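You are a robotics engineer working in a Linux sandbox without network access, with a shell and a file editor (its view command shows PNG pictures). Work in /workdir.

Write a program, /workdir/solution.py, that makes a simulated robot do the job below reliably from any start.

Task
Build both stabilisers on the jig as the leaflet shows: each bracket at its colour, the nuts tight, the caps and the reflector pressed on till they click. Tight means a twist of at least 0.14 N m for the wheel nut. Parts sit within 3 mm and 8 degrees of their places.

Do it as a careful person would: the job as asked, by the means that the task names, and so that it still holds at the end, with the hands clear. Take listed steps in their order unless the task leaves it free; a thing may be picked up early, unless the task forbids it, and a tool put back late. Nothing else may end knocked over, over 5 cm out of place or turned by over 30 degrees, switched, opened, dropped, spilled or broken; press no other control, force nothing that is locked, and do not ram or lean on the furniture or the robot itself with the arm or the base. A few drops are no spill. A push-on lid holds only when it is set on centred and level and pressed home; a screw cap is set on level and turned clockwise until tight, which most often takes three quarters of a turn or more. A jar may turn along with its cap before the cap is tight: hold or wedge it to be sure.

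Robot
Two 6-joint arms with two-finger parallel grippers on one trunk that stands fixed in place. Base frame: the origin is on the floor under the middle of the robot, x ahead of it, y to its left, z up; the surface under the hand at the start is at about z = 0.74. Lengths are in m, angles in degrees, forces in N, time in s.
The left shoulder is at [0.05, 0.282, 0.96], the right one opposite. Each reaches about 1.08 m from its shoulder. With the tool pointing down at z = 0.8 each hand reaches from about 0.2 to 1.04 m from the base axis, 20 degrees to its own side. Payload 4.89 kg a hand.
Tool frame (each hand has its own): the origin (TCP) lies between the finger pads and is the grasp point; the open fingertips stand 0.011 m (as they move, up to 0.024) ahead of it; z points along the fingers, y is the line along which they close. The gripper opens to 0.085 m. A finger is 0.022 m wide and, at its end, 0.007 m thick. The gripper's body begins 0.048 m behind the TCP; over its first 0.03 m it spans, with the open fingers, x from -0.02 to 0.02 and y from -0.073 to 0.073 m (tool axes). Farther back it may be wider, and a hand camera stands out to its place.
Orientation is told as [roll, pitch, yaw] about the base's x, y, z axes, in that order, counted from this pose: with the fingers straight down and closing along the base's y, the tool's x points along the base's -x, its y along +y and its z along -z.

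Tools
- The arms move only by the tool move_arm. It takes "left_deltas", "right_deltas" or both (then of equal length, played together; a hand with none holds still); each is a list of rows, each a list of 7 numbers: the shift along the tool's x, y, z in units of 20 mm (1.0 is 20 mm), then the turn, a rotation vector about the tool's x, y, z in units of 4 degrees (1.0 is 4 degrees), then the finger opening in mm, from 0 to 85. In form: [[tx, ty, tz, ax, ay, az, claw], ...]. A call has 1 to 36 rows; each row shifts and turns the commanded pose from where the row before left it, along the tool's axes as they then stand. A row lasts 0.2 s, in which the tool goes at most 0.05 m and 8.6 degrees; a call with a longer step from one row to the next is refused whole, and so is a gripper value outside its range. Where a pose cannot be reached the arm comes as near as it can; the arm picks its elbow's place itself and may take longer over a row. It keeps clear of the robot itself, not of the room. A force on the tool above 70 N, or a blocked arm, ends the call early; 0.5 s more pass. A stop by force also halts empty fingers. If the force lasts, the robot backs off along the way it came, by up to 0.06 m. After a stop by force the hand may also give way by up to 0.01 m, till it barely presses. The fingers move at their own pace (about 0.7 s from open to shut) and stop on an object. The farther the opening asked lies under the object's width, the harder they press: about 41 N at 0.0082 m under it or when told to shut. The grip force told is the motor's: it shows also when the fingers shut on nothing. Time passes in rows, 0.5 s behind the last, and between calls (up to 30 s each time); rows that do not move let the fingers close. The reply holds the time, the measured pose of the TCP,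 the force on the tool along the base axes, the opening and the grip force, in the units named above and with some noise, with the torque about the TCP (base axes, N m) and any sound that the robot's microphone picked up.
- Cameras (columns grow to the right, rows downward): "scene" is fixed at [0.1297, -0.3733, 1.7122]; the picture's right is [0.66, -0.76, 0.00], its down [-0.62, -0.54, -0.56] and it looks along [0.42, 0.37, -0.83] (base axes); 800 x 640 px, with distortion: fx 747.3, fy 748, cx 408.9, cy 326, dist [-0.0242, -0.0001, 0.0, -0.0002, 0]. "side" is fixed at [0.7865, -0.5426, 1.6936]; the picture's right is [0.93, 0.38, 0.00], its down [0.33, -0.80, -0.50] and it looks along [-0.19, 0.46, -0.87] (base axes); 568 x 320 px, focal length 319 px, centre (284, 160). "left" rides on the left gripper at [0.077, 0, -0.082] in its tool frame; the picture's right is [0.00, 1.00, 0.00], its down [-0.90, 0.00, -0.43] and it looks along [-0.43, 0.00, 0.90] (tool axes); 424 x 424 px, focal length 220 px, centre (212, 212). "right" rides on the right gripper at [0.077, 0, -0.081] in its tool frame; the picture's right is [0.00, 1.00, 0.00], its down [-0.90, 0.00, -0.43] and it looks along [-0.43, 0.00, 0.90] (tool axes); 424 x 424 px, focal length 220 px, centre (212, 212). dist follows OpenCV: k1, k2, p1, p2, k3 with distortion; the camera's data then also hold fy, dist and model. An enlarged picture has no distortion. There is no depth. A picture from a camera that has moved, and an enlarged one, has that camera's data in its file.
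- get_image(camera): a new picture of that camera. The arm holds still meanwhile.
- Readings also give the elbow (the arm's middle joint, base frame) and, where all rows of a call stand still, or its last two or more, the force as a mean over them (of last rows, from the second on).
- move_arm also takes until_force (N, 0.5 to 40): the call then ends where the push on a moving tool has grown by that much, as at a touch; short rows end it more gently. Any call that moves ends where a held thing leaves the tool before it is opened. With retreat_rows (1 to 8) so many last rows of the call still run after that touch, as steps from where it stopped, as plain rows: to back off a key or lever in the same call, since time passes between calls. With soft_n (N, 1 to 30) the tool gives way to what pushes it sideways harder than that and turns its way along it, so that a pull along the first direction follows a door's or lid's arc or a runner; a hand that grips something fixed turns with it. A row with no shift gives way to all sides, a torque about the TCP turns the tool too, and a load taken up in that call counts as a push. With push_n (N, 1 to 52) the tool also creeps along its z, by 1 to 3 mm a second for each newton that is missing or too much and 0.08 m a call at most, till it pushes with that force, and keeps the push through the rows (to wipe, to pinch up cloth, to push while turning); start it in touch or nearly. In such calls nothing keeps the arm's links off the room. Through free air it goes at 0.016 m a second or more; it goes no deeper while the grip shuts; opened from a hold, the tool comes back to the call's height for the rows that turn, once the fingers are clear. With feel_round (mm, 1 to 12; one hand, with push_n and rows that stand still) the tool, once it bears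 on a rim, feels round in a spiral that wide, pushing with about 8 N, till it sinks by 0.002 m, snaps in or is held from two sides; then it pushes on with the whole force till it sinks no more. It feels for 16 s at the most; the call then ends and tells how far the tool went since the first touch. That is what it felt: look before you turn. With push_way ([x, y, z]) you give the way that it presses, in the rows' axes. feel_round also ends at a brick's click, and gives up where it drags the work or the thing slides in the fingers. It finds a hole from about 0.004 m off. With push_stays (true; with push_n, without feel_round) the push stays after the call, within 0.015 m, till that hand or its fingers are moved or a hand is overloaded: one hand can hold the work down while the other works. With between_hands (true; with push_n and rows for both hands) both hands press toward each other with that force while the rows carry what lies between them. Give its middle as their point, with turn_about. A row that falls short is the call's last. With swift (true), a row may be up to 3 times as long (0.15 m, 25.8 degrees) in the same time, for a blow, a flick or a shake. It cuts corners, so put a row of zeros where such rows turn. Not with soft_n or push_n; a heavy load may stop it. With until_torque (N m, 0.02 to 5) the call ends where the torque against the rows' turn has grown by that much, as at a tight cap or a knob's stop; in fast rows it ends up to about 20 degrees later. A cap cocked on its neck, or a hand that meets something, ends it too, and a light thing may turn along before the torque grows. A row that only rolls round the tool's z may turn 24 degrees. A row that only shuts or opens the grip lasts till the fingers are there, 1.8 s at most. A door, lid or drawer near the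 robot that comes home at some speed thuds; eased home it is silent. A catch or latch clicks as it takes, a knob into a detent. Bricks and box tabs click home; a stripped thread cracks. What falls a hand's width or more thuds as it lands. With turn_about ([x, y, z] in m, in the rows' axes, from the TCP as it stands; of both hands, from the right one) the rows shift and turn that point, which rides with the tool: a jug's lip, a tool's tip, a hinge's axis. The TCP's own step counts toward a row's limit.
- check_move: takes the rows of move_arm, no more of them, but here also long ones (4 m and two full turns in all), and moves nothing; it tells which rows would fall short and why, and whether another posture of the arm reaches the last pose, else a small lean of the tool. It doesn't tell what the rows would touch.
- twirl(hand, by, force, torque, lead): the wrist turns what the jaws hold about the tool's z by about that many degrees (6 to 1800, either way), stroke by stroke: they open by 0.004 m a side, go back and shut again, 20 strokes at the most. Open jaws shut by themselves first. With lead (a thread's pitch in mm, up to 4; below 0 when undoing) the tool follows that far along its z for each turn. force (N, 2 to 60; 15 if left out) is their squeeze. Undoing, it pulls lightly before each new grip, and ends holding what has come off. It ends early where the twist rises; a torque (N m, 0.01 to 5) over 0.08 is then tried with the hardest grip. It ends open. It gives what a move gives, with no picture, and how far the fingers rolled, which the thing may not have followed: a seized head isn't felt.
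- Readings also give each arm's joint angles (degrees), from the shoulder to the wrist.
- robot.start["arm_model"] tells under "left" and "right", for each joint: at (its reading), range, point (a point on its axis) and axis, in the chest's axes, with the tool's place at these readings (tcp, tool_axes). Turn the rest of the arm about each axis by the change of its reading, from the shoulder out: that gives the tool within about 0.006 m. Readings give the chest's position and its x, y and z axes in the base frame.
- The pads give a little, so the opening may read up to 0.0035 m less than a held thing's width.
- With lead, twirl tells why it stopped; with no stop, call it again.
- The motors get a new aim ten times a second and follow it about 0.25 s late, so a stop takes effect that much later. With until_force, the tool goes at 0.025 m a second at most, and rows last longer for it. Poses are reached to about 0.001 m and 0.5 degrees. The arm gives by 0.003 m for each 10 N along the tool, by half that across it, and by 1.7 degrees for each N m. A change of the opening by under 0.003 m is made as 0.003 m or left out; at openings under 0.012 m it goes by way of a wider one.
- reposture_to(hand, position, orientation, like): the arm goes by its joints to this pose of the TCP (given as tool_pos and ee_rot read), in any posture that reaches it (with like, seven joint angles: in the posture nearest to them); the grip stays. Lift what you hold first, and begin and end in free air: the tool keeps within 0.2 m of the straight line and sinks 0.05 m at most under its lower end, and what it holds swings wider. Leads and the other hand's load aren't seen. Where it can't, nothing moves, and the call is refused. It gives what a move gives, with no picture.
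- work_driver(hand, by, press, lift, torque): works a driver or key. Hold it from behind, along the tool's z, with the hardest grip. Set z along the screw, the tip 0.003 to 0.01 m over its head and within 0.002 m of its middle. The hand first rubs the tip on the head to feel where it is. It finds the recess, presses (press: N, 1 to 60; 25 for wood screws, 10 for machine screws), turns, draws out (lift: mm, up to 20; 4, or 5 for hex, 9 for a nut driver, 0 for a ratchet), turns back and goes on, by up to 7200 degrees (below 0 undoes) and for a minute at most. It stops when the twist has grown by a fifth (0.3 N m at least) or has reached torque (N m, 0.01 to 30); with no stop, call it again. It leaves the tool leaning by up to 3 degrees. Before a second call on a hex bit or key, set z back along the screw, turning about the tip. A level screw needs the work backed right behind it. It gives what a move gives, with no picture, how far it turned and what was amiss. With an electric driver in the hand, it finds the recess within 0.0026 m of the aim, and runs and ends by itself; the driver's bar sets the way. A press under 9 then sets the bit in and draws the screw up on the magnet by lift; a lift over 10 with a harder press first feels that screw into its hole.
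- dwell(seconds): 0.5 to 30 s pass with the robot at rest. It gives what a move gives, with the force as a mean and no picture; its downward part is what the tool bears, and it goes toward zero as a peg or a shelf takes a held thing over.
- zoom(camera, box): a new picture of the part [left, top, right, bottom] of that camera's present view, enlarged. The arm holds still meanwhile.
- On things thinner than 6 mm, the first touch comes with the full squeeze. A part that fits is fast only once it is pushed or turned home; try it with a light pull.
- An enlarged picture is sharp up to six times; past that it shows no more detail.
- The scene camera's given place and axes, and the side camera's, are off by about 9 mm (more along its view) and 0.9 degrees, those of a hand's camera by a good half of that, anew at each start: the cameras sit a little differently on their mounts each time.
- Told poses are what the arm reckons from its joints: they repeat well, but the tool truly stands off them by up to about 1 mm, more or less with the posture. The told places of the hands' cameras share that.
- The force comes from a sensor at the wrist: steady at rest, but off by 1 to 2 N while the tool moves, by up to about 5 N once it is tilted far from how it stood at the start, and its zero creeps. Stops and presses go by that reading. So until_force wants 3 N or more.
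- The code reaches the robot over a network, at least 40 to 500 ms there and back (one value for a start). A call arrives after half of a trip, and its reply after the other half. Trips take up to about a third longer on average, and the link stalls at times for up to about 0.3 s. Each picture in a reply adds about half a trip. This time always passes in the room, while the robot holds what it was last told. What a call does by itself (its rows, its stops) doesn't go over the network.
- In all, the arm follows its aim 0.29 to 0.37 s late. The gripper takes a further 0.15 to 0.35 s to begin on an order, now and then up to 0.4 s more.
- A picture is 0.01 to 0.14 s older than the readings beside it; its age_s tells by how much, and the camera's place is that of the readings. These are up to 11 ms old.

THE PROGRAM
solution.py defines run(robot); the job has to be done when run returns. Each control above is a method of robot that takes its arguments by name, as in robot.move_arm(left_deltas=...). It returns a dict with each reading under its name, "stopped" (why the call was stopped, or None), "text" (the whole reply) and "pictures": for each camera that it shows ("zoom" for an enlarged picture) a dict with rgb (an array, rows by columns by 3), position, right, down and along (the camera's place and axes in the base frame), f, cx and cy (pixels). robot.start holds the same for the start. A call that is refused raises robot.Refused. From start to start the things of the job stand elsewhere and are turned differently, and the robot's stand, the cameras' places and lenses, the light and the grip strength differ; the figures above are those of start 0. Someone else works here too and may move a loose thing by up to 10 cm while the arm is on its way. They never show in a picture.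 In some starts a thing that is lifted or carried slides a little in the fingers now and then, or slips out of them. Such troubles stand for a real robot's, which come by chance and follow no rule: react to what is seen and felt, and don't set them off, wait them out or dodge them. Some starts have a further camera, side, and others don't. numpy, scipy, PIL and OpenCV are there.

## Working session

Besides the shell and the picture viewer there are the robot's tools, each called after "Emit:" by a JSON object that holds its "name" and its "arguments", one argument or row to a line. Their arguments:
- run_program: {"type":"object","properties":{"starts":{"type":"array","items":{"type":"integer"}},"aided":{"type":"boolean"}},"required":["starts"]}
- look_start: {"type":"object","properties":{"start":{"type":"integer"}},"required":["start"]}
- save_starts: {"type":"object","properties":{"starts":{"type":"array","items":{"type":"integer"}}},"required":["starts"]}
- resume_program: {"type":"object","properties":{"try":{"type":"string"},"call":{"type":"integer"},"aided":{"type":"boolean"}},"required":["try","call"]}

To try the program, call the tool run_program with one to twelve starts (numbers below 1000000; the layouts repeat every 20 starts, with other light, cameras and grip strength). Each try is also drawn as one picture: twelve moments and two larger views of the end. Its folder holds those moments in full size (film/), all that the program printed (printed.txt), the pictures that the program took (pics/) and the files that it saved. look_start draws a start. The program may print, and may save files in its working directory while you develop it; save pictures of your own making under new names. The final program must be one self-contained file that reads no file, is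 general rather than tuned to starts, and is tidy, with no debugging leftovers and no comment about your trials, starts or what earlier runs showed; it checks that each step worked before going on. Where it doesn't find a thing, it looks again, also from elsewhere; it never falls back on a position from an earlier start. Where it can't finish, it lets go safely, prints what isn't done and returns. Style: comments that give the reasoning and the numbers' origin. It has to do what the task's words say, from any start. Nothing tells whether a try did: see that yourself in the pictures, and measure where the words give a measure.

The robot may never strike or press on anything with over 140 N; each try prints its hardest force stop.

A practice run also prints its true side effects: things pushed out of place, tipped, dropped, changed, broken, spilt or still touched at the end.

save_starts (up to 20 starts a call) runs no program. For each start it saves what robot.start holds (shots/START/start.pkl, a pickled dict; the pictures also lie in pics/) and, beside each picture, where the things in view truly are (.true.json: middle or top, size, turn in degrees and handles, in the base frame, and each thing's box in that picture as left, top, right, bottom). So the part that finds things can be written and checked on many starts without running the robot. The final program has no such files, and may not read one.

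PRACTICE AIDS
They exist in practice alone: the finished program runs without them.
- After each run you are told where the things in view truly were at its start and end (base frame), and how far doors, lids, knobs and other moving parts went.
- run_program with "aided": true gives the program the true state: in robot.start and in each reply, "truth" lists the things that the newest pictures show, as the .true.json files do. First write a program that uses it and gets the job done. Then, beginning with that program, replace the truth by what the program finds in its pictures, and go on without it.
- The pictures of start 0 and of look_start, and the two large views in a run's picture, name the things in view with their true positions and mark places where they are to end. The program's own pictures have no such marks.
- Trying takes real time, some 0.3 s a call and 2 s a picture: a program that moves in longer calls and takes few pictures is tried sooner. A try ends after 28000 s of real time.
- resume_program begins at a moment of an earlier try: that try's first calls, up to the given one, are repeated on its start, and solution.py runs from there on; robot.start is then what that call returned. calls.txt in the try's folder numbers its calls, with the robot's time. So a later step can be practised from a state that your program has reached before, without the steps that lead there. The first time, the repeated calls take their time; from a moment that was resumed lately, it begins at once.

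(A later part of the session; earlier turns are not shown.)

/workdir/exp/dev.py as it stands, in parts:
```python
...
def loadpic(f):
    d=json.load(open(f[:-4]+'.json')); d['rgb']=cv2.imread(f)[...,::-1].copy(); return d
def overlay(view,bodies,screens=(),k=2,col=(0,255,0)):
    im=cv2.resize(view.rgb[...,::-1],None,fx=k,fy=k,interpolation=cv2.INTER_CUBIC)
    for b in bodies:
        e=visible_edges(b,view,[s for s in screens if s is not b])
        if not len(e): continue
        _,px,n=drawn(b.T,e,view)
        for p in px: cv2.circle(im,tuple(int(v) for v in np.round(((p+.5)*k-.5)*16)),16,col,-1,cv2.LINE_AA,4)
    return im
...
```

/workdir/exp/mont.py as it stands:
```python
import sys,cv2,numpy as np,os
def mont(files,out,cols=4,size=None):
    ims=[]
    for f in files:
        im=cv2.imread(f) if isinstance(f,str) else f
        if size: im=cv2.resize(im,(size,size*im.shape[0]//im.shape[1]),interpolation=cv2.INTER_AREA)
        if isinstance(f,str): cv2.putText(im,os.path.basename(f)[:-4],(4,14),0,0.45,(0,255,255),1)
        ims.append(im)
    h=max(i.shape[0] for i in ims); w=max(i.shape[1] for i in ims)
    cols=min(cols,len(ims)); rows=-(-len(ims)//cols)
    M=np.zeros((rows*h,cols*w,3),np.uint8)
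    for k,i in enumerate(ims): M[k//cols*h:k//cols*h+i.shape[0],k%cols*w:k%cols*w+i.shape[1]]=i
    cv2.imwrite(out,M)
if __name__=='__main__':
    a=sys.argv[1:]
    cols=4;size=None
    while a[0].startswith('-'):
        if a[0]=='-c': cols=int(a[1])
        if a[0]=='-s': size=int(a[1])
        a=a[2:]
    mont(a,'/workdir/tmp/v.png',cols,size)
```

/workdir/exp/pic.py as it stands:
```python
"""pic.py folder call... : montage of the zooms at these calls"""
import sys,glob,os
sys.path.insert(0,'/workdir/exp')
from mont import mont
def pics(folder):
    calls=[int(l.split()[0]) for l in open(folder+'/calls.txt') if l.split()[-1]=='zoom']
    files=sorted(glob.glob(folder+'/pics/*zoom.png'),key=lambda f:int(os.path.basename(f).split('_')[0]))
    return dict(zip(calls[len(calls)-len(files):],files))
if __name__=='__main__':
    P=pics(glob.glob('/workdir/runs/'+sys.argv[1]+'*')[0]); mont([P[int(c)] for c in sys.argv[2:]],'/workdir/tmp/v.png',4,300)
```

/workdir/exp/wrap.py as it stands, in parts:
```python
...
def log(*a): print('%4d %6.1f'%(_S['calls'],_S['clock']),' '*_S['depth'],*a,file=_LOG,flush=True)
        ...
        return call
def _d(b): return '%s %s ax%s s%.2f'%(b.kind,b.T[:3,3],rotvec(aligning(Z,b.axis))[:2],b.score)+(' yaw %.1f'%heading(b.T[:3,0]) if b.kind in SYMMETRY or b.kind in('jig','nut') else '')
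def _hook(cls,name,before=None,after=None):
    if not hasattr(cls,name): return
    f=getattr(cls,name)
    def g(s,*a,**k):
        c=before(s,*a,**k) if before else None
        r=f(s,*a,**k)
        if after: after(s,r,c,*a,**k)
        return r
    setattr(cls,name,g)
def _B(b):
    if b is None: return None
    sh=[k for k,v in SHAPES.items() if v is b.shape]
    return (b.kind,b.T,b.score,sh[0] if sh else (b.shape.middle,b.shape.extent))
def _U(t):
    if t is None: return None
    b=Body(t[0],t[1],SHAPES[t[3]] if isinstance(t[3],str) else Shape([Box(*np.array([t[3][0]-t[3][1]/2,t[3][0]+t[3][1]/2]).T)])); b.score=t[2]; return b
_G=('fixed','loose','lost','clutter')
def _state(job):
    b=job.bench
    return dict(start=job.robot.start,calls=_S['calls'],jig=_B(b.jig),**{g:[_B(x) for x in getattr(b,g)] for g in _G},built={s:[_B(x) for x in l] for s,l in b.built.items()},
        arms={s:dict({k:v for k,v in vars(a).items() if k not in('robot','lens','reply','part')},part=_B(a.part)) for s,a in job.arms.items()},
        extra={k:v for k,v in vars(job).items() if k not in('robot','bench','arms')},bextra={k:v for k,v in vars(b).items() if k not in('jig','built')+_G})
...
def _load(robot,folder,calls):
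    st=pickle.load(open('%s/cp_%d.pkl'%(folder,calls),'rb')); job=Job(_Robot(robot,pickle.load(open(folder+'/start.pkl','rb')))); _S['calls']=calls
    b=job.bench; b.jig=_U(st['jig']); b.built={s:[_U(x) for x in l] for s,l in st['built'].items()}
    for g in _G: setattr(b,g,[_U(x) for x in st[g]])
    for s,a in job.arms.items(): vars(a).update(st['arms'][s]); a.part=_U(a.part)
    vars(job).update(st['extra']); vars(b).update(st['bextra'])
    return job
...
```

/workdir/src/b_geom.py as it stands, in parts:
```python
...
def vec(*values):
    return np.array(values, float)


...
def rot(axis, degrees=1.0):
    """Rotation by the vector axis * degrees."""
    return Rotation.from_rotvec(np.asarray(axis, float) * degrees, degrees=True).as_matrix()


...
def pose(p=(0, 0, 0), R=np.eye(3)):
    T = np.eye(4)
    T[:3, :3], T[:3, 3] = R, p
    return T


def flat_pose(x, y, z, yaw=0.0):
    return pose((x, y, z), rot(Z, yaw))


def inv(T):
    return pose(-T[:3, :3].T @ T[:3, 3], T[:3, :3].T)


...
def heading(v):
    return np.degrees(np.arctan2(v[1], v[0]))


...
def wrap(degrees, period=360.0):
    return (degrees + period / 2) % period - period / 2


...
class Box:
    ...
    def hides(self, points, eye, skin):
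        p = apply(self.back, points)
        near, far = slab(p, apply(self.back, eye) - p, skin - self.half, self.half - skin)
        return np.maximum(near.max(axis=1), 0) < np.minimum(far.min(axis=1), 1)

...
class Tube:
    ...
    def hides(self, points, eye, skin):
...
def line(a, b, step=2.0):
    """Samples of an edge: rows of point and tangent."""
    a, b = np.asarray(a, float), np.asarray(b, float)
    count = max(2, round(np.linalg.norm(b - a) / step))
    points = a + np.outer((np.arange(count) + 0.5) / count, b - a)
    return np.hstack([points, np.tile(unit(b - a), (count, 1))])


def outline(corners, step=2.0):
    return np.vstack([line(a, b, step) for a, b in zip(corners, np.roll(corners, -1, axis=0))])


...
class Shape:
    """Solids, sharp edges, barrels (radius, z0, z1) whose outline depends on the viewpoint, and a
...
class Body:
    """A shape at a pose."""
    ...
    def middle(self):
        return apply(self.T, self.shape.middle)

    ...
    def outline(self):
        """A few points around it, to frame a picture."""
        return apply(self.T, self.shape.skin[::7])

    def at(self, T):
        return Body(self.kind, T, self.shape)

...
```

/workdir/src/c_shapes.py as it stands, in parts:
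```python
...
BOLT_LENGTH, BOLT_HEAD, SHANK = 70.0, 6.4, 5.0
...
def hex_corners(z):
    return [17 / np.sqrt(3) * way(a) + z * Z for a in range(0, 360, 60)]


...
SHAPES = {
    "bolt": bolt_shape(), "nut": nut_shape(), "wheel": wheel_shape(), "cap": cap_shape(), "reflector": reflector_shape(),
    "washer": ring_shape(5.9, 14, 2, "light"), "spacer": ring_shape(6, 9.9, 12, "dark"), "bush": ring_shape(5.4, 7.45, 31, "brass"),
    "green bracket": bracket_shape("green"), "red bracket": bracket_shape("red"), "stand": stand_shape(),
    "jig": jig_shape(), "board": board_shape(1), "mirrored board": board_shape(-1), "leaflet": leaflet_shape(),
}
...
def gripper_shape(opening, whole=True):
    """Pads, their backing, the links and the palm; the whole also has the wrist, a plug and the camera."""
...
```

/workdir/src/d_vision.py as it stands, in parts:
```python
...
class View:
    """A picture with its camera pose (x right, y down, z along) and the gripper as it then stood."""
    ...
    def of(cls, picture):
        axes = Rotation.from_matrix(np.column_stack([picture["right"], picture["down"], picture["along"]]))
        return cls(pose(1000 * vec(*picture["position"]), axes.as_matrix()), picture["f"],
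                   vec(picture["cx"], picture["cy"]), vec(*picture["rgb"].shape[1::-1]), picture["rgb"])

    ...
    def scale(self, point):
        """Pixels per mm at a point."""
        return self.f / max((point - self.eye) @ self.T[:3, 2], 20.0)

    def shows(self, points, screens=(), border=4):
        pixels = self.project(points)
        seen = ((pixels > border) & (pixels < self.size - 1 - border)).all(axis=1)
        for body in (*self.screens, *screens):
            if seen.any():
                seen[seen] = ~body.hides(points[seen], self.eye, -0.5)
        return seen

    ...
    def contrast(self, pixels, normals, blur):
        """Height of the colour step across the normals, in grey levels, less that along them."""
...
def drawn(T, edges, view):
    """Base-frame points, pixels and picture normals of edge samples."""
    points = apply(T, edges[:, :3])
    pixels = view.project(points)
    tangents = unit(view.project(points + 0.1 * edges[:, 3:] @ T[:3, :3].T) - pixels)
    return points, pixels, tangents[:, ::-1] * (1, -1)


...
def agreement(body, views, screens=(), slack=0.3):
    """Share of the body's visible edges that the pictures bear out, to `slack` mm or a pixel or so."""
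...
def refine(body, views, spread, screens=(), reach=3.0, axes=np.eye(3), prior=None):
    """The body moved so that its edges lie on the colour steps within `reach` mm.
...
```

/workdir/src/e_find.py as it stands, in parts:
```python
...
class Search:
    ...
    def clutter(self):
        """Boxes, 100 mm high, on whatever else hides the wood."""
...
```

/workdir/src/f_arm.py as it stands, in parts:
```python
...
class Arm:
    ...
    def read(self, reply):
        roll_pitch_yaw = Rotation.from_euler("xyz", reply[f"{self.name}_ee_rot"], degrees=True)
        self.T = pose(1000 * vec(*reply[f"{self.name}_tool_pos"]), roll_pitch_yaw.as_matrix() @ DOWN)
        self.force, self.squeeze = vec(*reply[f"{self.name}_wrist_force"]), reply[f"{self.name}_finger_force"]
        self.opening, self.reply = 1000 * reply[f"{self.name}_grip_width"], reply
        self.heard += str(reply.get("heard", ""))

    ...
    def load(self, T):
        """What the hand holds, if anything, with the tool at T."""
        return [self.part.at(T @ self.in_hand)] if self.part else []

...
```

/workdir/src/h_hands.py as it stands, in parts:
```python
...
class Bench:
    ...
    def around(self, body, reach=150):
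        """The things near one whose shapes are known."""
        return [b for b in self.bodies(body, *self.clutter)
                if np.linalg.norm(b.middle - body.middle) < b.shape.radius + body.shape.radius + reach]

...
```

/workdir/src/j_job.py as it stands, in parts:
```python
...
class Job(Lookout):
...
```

```bash
cd /workdir && cat > exp/rv.py <<'E'
"""helpers to look back into a run: job=state(run,cp); v=view(run,call,arm)"""
from dev import *
import pickle,functools
from pic import pics as _pics
_src=open('/workdir/exp/wrap.py').read()
exec(_src[_src.index('def _d(b)'):_src.index('def _hook')]); exec(_src[_src.index('def _B(b)'):_src.index('def _state')])
def folder(run): return glob.glob('/workdir/runs/'+run)[0]
def cps(run): return sorted(int(f.split('_')[-1][:-4]) for f in glob.glob(folder(run)+'/cp_*.pkl'))
class _R:
    Refused=Exception
def state(run,n):
    f=folder(run); n=max(c for c in cps(run) if c<=n); st=pickle.load(open('%s/cp_%d.pkl'%(f,n),'rb')); r=_R(); r.start=pickle.load(open(f+'/start.pkl','rb')); job=Job(r)
    b=job.bench; b.jig=_U(st['jig']); b.built={s:[_U(x) for x in l] for s,l in st['built'].items()}
    for g in _G: setattr(b,g,[_U(x) for x in st[g]])
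    for s,a in job.arms.items(): vars(a).update(st['arms'][s]); a.part=_U(a.part)
    vars(job).update(st['extra']); vars(b).update(st['bextra'])
    return job
@functools.lru_cache(None)
def pics(run): return _pics(folder(run))
def view(run,call,arm,opening=None):
    v=View.of(loadpic(pics(run)[call])); v.T=v.told@arm.correction; v.arm=arm; v.tool=v.told@inv(arm.mount)
    if opening is not None: v.screens=[Body('gripper',v.tool,gripper_shape(round(opening),whole=False))]
    return v
E
cat > exp/h1.py <<'E'
from rv import *
run='020_start3'; job=state(run,131); arm=job.arms[-1]
V=[view(run,c,arm) for c in (138,140)]
b=[p for p in job.bench.loose if p.kind=='bolt'][0]
ims=[]
for yaw in (-53.3,-60):
    g=b.at(flat_pose(666.49,-299.6,749.77,yaw)); print(yaw,agreement(g,V)); ims+=[overlay(v,[g],job.bench.around(b),k=2)[170:680,170:680] for v in V]
mont(ims,'/workdir/tmp/v.png',4,400)
for yaw in range(-75,-45,3):
    f=refine(b.at(flat_pose(666.49,-299.6,749.77,yaw)),V,(3,3,2,4,4,6),job.bench.around(b),4.0); print(yaw,_d(f))
E
cd exp && timeout 200 python3 h1.py
```

```text
-53.3 0.6175037772497279
-60 0.6352053431564727Traceback (most recent call last):
  File "/workdir/exp/h1.py", line 10, in <module>
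    f=refine(b.at(flat_pose(666.49,-299.6,749.77,yaw)),V,(3,3,2,4,4,6),job.bench.around(b),4.0); print(yaw,_d(f))
                                                                                                           ^^
NameError: name '_d' is not defined. Did you mean: 'id'?
```

View /workdir/tmp/v.png

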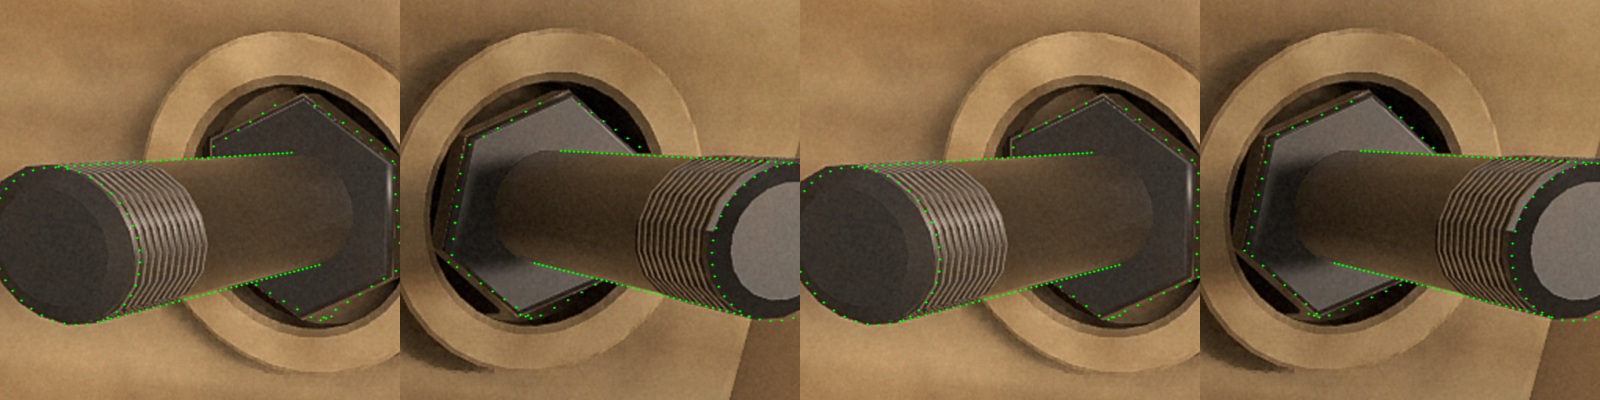

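```bash
cd /workdir/exp && sed -i "s/_src.index('def _d(b)'):_src.index('def _hook')/_src.index('def _d(b)'):_src.index('def _hook(')/; s/^_src=/_text=/; s/_src\[/_text[/g; s/_src\.index/_text.index/g" rv.py && sed -i 's/^from dev import \*/exec(open("\/workdir\/exp\/dev.py").read())/' rv.py && cat > h1.py <<'E'
exec(open('/workdir/exp/rv.py').read())
import re
TR={0:(-99,-93),1:(-84,-90),2:(-91,-84),3:(-94,-90),5:(-81,-92),7:(-90,-101),8:(-94,-91),12:(-56,-88),13:(-92,-90),16:(-90,-54)}
def hexagon_turn(body,views,screens,z,slack=0.9):
    scores=[]; turns=np.arange(-30,30,1.0)
    corners=hex_corners(z); flats=[line(a,b,0.5)[2:-2] for a,b in zip(corners,np.roll(corners,-1,axis=0))]
    edges=np.vstack(flats)
    for turn in turns:
        T=body.T@flat_pose(0,0,0,turn); total=0
        for v in views:
            points,pixels,normals=drawn(T,edges,v)
            seen=v.shows(points,screens)&~body.at(T).hides(points,v.eye)
            offsets=np.arange(-slack,slack+.01,0.1)*v.scale(points[0])
            c=np.sqrt(v.contrast(pixels[:,None]+offsets[:,None]*normals[:,None],normals[:,None],1.0))*seen[:,None]
            total+=c.reshape(6,-1,len(offsets)).sum(axis=1).max(axis=1).sum()/ 1
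        scores.append(total)
    s=np.array(scores); s=sum(np.roll(s,k)*w for k,w in zip(range(-2,3),(1,2,3,2,1)))
    return turns[s.argmax()]
head=Shape(SHAPES['bolt'].solids,[outline(hex_corners(BOLT_HEAD),0.4)])
E=[]
for s,tr in TR.items():
    run='020_start%d'%s; L=open(folder(run)+'/log.txt').read().split('\n'); done=set()
    for i,l in enumerate(L):
        m=re.match(r' *(\d+).*measure bolt \[(.*?)\] ax\[(.*?)\].*yaw (\S+)',l)
        if m and 'pick bolt' in L[i+1]:
            c=int(m[1]); p=vec(*map(float,m[2].split())); ax=vec(*map(float,m[3].split()),0); yaw=float(m[4])
            if abs(p[2]-750)>2 or abs(ax).max()>3: continue
            side=0 if p[1]>state(run,c).bench.jig.T[1,3] +20 else 1
            if s==12: side=0 if p[1]>100 else 1
            job=state(run,c); arm=job.arms[1 if 'left' in L[i+1] else -1]; V=[view(run,k,arm) for k in (c-2,c)]
            b=Body('bolt',pose(p,rot(ax)@rot(Z,yaw))); scr=[x for x in job.bench.around(b) if x.kind!='bolt']
            t=tr[side]+90
            y2=yaw+hexagon_turn(b,V,scr,BOLT_HEAD)
            h=refine(Body('bolt',b.T,head),V,(1,1,0.5,0,0,10),scr,1.5); y3=heading(h.T[:3,0])
            E.append([wrap(y-t,60) for y in (yaw,y2,y3)]); print(s,side,np.array(E[-1]))
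print(np.sqrt((np.array(E)**2).mean(0)),np.abs(E).max(0))
E
OMP_NUM_THREADS=1 timeout 500 python3 h1.py
```

```text
0 0 [-7.2  -0.2  -0.17]
0 1 [-5.6  -0.6  -0.31]
1 0 [-7.8   0.2   0.22]
1 1 [ 3.9  -0.1   0.91]
2 0 [-0.9  -0.9  -0.35]
2 1 [-2.7 -0.7 -0.4]
3 0 [ 1.3 -0.7 -0.2]
3 1 [ 6.7  -0.3   0.56]
5 0 [-0.7  -0.7   0.13]
5 1 [ 2.5  0.5 -0.1]
7 0 [-0.8  -0.8  -0.07]
7 1 [-2.7  -0.7  -0.81]
8 0 [-1.1  -0.1   0.04]
8 1 [-2.2  -0.2  -0.83]
12 0 [-0.6   0.4  -0.02]
12 1 [ 5.    0.   -0.03]
13 0 [-0.8   0.2   0.57]
13 1 [-4.4  -0.4   0.02]
16 0 [ 1.6  -0.4   0.59]
16 1 [-2.8   0.2  -0.42]
[3.81 0.49 0.44] [7.8  0.9  0.91]
```

```bash
cd /workdir/exp && cat > h2.py <<'E'
exec(open('/workdir/exp/rv.py').read())
for s in (0,1,2,3,5,7,8,12,13,16):
    job=state('020_start%d'%s,110); print(s,job.bench.table,[ (c.T[:2,3]+c.shape.middle[:2],c.shape.extent[:2]) for c in job.bench.clutter[1:]])
job=state('020_start3',110)
for b in job.bench.loose+job.bench.fixed: print(_d(b))
P=pics('020_start3'); ks=sorted(P); print(ks[:100])
ws=[k for k in ks if k<105 and json.load(open(P[k][:-4]+'.json'))['f']<300]
mont([P[k] for k in ws[6:]],'/workdir/tmp/v.png',6,260)
E
OMP_NUM_THREADS=1 timeout 500 python3 h2.py
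```

```text
0 (array([ 276., -852.]), array([990., 638.])) [(array([ 638., -814.]), array([180.,  36.])), (array([ 723., -760.]), array([10., 12.])), (array([ 651., -682.]), array([110., 152.])), (array([ 689., -533.]), array([10., 10.])), (array([ 598., -515.]), array([20., 14.])), (array([ 681., -517.]), array([14., 14.]))]
1 (array([ 274. , -846.1]), array([992., 638.])) [(array([ 638. , -811.1]), array([180.,  30.])), (array([ 720. , -760.1]), array([16., 12.])), (array([ 661. , -680.1]), array([126., 152.])), (array([ 683. , -522.1]), array([14., 16.]))]
2 (array([ 280., -854.]), array([1038.,  588.])) [(array([ 694., -736.]), array([ 96., 164.])), (array([ 648., -570.]), array([24., 24.])), (array([ 734., -570.]), array([16., 16.]))]
3 (array([ 298., -920.]), array([1090.,  488.])) [(array([ 739., -807.]), array([ 82., 106.])), (array([ 802., -695.]), array([56., 70.])), (array([ 708., -686.]), array([44., 56.])), (array([ 759., -358.]), array([30., 88.]))]
5 (array([ 396., -951.]), array([1184.,  638.])) [(array([ 849., -768.]), array([206., 326.])), (array([ 885., -525.]), array([14., 12.]))]
7 (array([ 290., -832.]), array([992., 690.])) [(array([ 637., -778.]), array([182.,  68.])), (array([ 654., -630.]), array([116., 152.])), (array([ 716., -677.]), array([12., 10.])), (array([ 607., -473.]), array([14., 14.])), (array([ 685., -471.]), array([10., 10.])), (array([ 592., -462.]), array([12., 12.]))]
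8 (array([ 346., -898.]), array([1136.,  538.])) [(array([ 812., -791.]), array([132., 174.])), (array([ 861., -867.]), array([38., 22.])), (array([ 780., -661.]), array([16., 14.])), (array([ 752., -623.]), array([32., 30.])), (array([ 832., -616.]), array([12., 12.]))]
12 (array([  346., -1006.]), array([1136.,  688.])) [(array([ 798., -743.]), array([204., 378.])), (array([ 834., -471.]), array([12., 10.])), (array([ 747., -466.]), array([26., 16.]))]
13 (array([ 282., -894.]), array([990., 540.])) [(array([ 663., -789.]), array([130., 170.])), (array([ 697., -641.]), array([10., 10.])), (array([ 682., -620.]), array([28., 24.])), (array([ 599., -618.]), array([26., 20.]))]
16 (array([ 298., -896.]), array([1090.,  538.])) [(array([ 798., -856.]), array([36., 36.])), (array([ 745., -774.]), array([ 94., 140.])), (array([ 708., -628.]), array([40., 40.])), (array([ 786., -622.]), array([12., 12.]))]
wheel [950.33 237.71 740.08] ax[0. 0.] s0.72
wheel [ 873.44 -471.42  740.02] ax[0. 0.] s0.68
green bracket [752.66  35.52 788.28] ax[ 0. -0.] s0.79 yaw -81.9
red bracket [ 795.21 -925.32  776.6 ] ax[-49.43  14.11] s0.75 yaw -9.5
cap [ 511.42 -412.07  740.12] ax[ 0. -0.] s0.86
cap [405.34 129.81 739.7 ] ax[-0. -0.] s0.82
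reflector [ 574.67 -527.22  747.1 ] ax[0. 0.] s0.69
bush [586.41 -84.23 740.06] ax[-0. -0.] s0.72
bush [ 730.51 -484.9   740.12] ax[-0. -0.] s0.67
bolt [651.88  63.21 749.84] ax[-0.  0.] s0.63 yaw 118.1
bolt [ 666.26 -299.79  750.08] ax[ 0. -0.] s0.59 yaw -52.5
washer [ 666.46 -399.48  758.05] ax[ 0. -0.] s0.80
washer [600.    66.63 758.17] ax[-0.  0.] s0.81
washer [658.38 163.11 758.05] ax[-0.  0.] s0.80
washer [ 614.24 -299.55  758.08] ax[ 0. -0.] s0.78
nut [603.22 116.55 758.2 ] ax[-0.  0.] s0.73 yaw 116.6
nut [ 614.25 -349.62  757.73] ax[ 0. -0.] s0.68 yaw -59.8
spacer [664.71 -69.41 748.19] ax[0. 0.] s0.65
spacer [ 522.17 -142.62  739.74] ax[-0. -0.] s0.68
leaflet [ 880.91 -820.47  740.  ] ax[0. 0.] s0.80
leaflet [ 877.49 -106.08  740.  ] ax[-0.  0.] s0.72
board [652.82  63.81 740.  ] ax[-0.  0.] s0.45
board [ 667.13 -299.63  740.  ] ax[ 0. -0.] s0.44
stand [752.79  35.7  740.  ] ax[-0.  0.] s0.61
[3, 4, 5, 6, 9, 10, 11, 12, 13, 14, 15, 17, 18, 19, 20, 21, 22, 23, 25, 26, 27, 28, 29, 30, 31, 33, 34, 35, 36, 37, 38, 39, 41, 42, 43, 44, 45, 46, 47, 49, 50, 51, 52, 53, 54, 55, 58, 59, 60, 61, 62, 63, 64, 66, 67, 68, 69, 70, 71, 72, 74, 75, 76, 77, 78, 79, 80, 82, 83, 84, 85, 86, 87, 88, 90, 91, 92, 93, 94, 95, 96, 98, 99, 100, 101, 102, 103, 104, 107, 109, 111, 113, 115, 119, 121, 129, 131, 134, 136, 138]
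```

View /workdir/tmp/v.png

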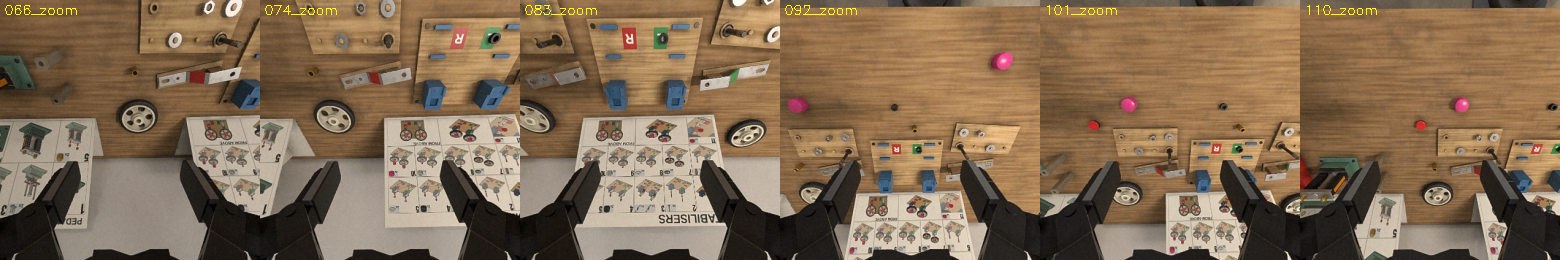

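```bash
cd /workdir && grep -v "settle\|measure bolt\|== put on" runs/020_start8/log.txt | awk '/== move: bush/{on=1} on' | cut -c1-200 | sed 's/stopped in row the force on the tool changed by//' | head -75; cd exp; cat > h3.py <<'E'
exec(open('/workdir/exp/rv.py').read())
run='020_start3'; job=state(run,664); arm=job.arms[1]
ims=[]
for c,(x,z,l) in ((664,(-0.98,20.7,0)),(666,(-0.98,20.7,0)),(667,(-7.38,22.99,-6.63)),(678,(-7.64,22.88,-6.66))):
    v=view(run,c,arm,27); b=Body('washer',v.tool@pose((x,0.4,z),rot(Y,l)@rot(X,180))); ims.append(overlay(v,[b]))
mont(ims,'/workdir/tmp/v.png',4,400)
E
timeout 100 python3 h3.py
```

```text
 381  644.2  == move: bush 1  [cp 381] cpu 185 real 942
 390  661.0  measure bush [690.87 102.86 739.75] ax[-0.39  0.26] s0.59 moved [ 0.21 -0.21 -0.36] 
 390  661.0  pick bush left cost 0.39 open 25 [691.06 103.11 776.95] tilt 0 posture [220.51   3.19]
 396  671.9  in hand [-0.56  0.01 36.87] lean [-0.04 -0.19] s0.63 moved 0.15 w 14.4
 397  674.7    > move_arm {} | stopped in row the held thing left the tool; the ['heard: thud', 'stopped in row 8 (left hand): the held thing left the tool; the commanded pose is now the measured one'
 397  674.7  !! TROUBLE the bush slipped out of the fingers
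 397  674.7  == move: bush 1  [cp 397] cpu 190 real 973
 399  678.0  == move: bush 1 lost ['bush']  [cp 399] cpu 190 real 975
 399  678.0  find again bush [807.32  37.2  893.43] ax[ 0.04 -0.  ] s0.00
 409  686.3  found bush [677.93  95.48 747.33] ax[25.7  86.41] s0.50
 409  686.3  == move: bush 1  [cp 409] cpu 192 real 986
 418  705.0  measure bush [ 651.41 -481.95  739.56] ax[0.41 0.22] s0.58 moved [ 1.34 -0.15 -0.35] 
 418  705.0  pick bush right cost 0.70 open 25 [ 651.59 -482.22  776.78] tilt 0 posture [294.42   6.19]
 424  716.6  in hand [-0.42  0.19 36.57] lean [ 0.02 -0.52] s0.61 moved 0.53 w 14.8
 426  720.4  in hand [-0.52  0.21 36.58] lean [ 0.06 -0.78] s0.63 moved 0.14 w 14.8
 432  731.2  lowered: short -0.33 F [-1.  -0.2  4.3] at [845.2  16.  850.2] posture [13.86 -5.32]
 438  738.2  measure bush [844.64  15.61 815.06] ax[-0.47  0.84] s0.59 moved [ 0.1  -0.44  1.11] 
 438  738.2  == move: bush -1  [cp 438] cpu 199 real 1041
 438  738.2  put aside bush [677.93  95.48 747.33] ax[25.7  86.41] s0.50
 443  747.8  measure bush [679.47  95.61 747.82] ax[26.92 86.89] s0.50 moved [1.54 0.13 0.5 ] 
 443  747.8  pick bush left cost 1.01 open 25 [679.25  95.69 768.02] tilt 30 posture [289.09  -0.69]
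 449  757.1  in hand [-16.26  -0.08  33.59] lean [  0.41 -59.05] s0.62 moved 0.16 w 14.8
 449  757.1  set down bush
 451  765.0    > move_arm {'until_force': 4} |   [] [ 602.9 -108.9  772.8] F [0.3, -1.5, -2.7] M [-0.01, 0.37, -0.12] 0.0148 36.6
 453  768.1  == move: bush -1 lost ['bush']  [cp 453] cpu 201 real 1068
 453  768.1  find again bush [ 587.08 -117.88  740.22] ax[ 2.19 -3.41] s0.00
 464  783.1  found bush [ 587.22 -117.25  740.05] ax[-0. -0.] s0.64
 464  783.1  == move: bush -1  [cp 464] cpu 202 real 1079
 472  794.8  measure bush [ 587.69 -117.27  740.08] ax[-0.48 -0.02] s0.59 moved [ 0.47 -0.02  0.03] 
 472  794.8  pick bush right cost 0.08 open 25 [ 587.69 -116.96  777.28] tilt 0 posture [308.27   3.87]
 478  805.5  in hand [-0.11  0.09 37.4 ] lean [ 0.22 -0.55] s0.61 moved 0.51 w 14.8
 480  808.8  in hand [-0.32  0.09 37.43] lean [ 0.31 -1.  ] s0.65 moved 0.25 w 14.8
 486  819.5  lowered: short -0.51 F [-0.5  0.   4.4] at [ 845.2 -135.   851.1] posture [ 76.19 -10.51]
 492  826.6  measure bush [ 844.26 -135.29  813.54] ax[0.26 0.28] s0.76 moved [-0.5  -0.74 -0.63] 
 492  826.6  == move: wheel 1  [cp 492] cpu 206 real 1124
 497  836.6  measure bush [844.61  15.47 814.78] ax[-0.21  0.56] s0.61 moved [-0.02 -0.14 -0.28] 
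 501  841.3  measure wheel [927.62 339.15 740.45] ax[0.03 0.06] s0.71 moved [ 0.12 -0.18  0.63] 
 501  841.3  pick wheel left cost 0.74 open 42 [927.66 339.12 786.63] tilt 0 posture [52.51  7.42]
 507  850.5  in hand [-0.93 -0.02 46.38] lean [0.13 0.04] s0.60 moved 0.81 w 30.8
 509  855.2  in hand [-1.    0.   46.48] lean [0.17 0.07] s0.60 moved 0.15 w 30.8
 515  865.8  lowered: short -1.25 F [ 0.1 -0.3  2. ] at [844.3  15.6 860. ] posture [31.7   3.37]
 521  872.8  measure wheel [844.93  15.78 813.82] ax[ 0.16 -0.4 ] s0.67 moved [ 0.01  0.2  -0.96] 
 521  872.8  == move: wheel -1  [cp 521] cpu 209 real 1173
 526  884.6  measure bush [ 844.26 -135.    813.39] ax[0.21 0.46] s0.80 moved [ 0.    0.29 -0.15] 
 530  889.2  measure wheel [ 992.49 -425.02  740.53] ax[-0.02 -0.02] s0.68 moved [1.19 0.72 0.43] 
 530  889.2  pick wheel right cost 2.22 open 42 [ 988.4  -425.27  788.25] tilt 10 posture [37.53 12.8 ]
 536  900.3  in hand [ 3.79  0.09 47.67] lean [0.06 9.92] s0.54 moved 0.62 w 31.6
 537  902.9    > move_arm {} | stopped in row the held thing left the tool; the ['heard: thud', 'stopped in row 5 (right hand): the held thing left the tool; the commanded pose is now the measured one
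 537  902.9  !! TROUBLE the wheel slipped out of the fingers
 537  902.9  == move: wheel -1  [cp 537] cpu 211 real 1198
 539  905.6  == move: wheel -1 lost ['wheel']  [cp 539] cpu 211 real 1200
 539  905.6  find again wheel [ 983.69 -404.74  883.41] ax[-0.03 -0.28] s0.00
 549  914.6  found wheel [ 993.94 -425.06  739.75] ax[-0. -0.] s0.67
 549  914.6  == move: wheel -1  [cp 549] cpu 213 real 1210
 553  921.4  measure bush [ 844.11 -135.35  813.12] ax[0.01 0.34] s0.80 moved [-0.15 -0.34 -0.27] 
 557  926.8  measure wheel [ 994.7  -425.08  740.37] ax[ 0.33 -0.28] s0.59 moved [ 0.75 -0.01  0.62] 
 557  926.8  pick wheel right cost 2.24 open 42 [ 990.48 -424.96  788.09] tilt 10 posture [35.46  3.03]
 563  936.0  in hand [ 3.87 -0.15 47.47] lean [ 0.49 10.37] s0.52 moved 1.22 w 30.8
 565  940.6  in hand [ 3.9  -0.15 47.55] lean [ 0.55 10.24] s0.57 moved 0.15 w 30.8
 571  949.5    > move_arm {'until_force': 5.0} |   [] [ 839.7 -136.9  883.6] F [0.1, -0.1, 1.5] M [0.08, 0.02, 0.01] 0.0308 -3.9
 571  949.5  lowered: short 22.99 F [ 0.1 -0.1  1.5] at [ 839.7 -136.9  883.6] posture [126.17   3.9 ]
 574  952.7  in hand [ 4.03 -0.13 47.54] lean [ 0.51 10.49] s0.56 moved 0.15 w 30.8
 578  959.7    > move_arm {'until_force': 5.0} |   [] [ 840.4 -136.4  883.6] F [0.9, 0.5, 1.2] M [-0.01, 0.14, 0.0] 0.0308 -3.9
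 578  959.7  lowered: short 23.00 F [0.9 0.5 1.2] at [ 840.4 -136.4  883.6] posture [125.35   3.87]
 579  961.8  !! TROUBLE the wheel won't go on
 579  961.8  == move: wheel -1  [cp 579] cpu 215 real 1283
 579  961.8  set down wheel
 581  968.0    > move_arm {'until_force': 4} |   [] [ 421.5 -140.4  809.7] F [0.4, 0.4, -0.8] M [-0.05, 0.1, 0.0] 0.0308 -10.0
 583  971.0  == move: wheel -1 lost ['wheel']  [cp 583] cpu 216 real 1295
 583  971.0  find again wheel [ 425.4  -137.59  762.23] ax[0.3  0.04] s0.00
 593  980.4  found wheel [ 426.79 -134.39  740.14] ax[-0.  0.] s0.68
 593  980.4  == move: wheel -1  [cp 593] cpu 220 real 1307
 597  991.1  measure bush [ 844.11 -135.35  813.12] ax[0.01 0.34] s0.09 moved [0. 0. 0.] FAILED
 601  995.0  measure bush [ 844.11 -135.35  813.12] ax[0.01 0.34] s0.13 moved [0. 0. 0.] FAILED
 601  995.0  !! TROUBLE the bush has come off its seat
```

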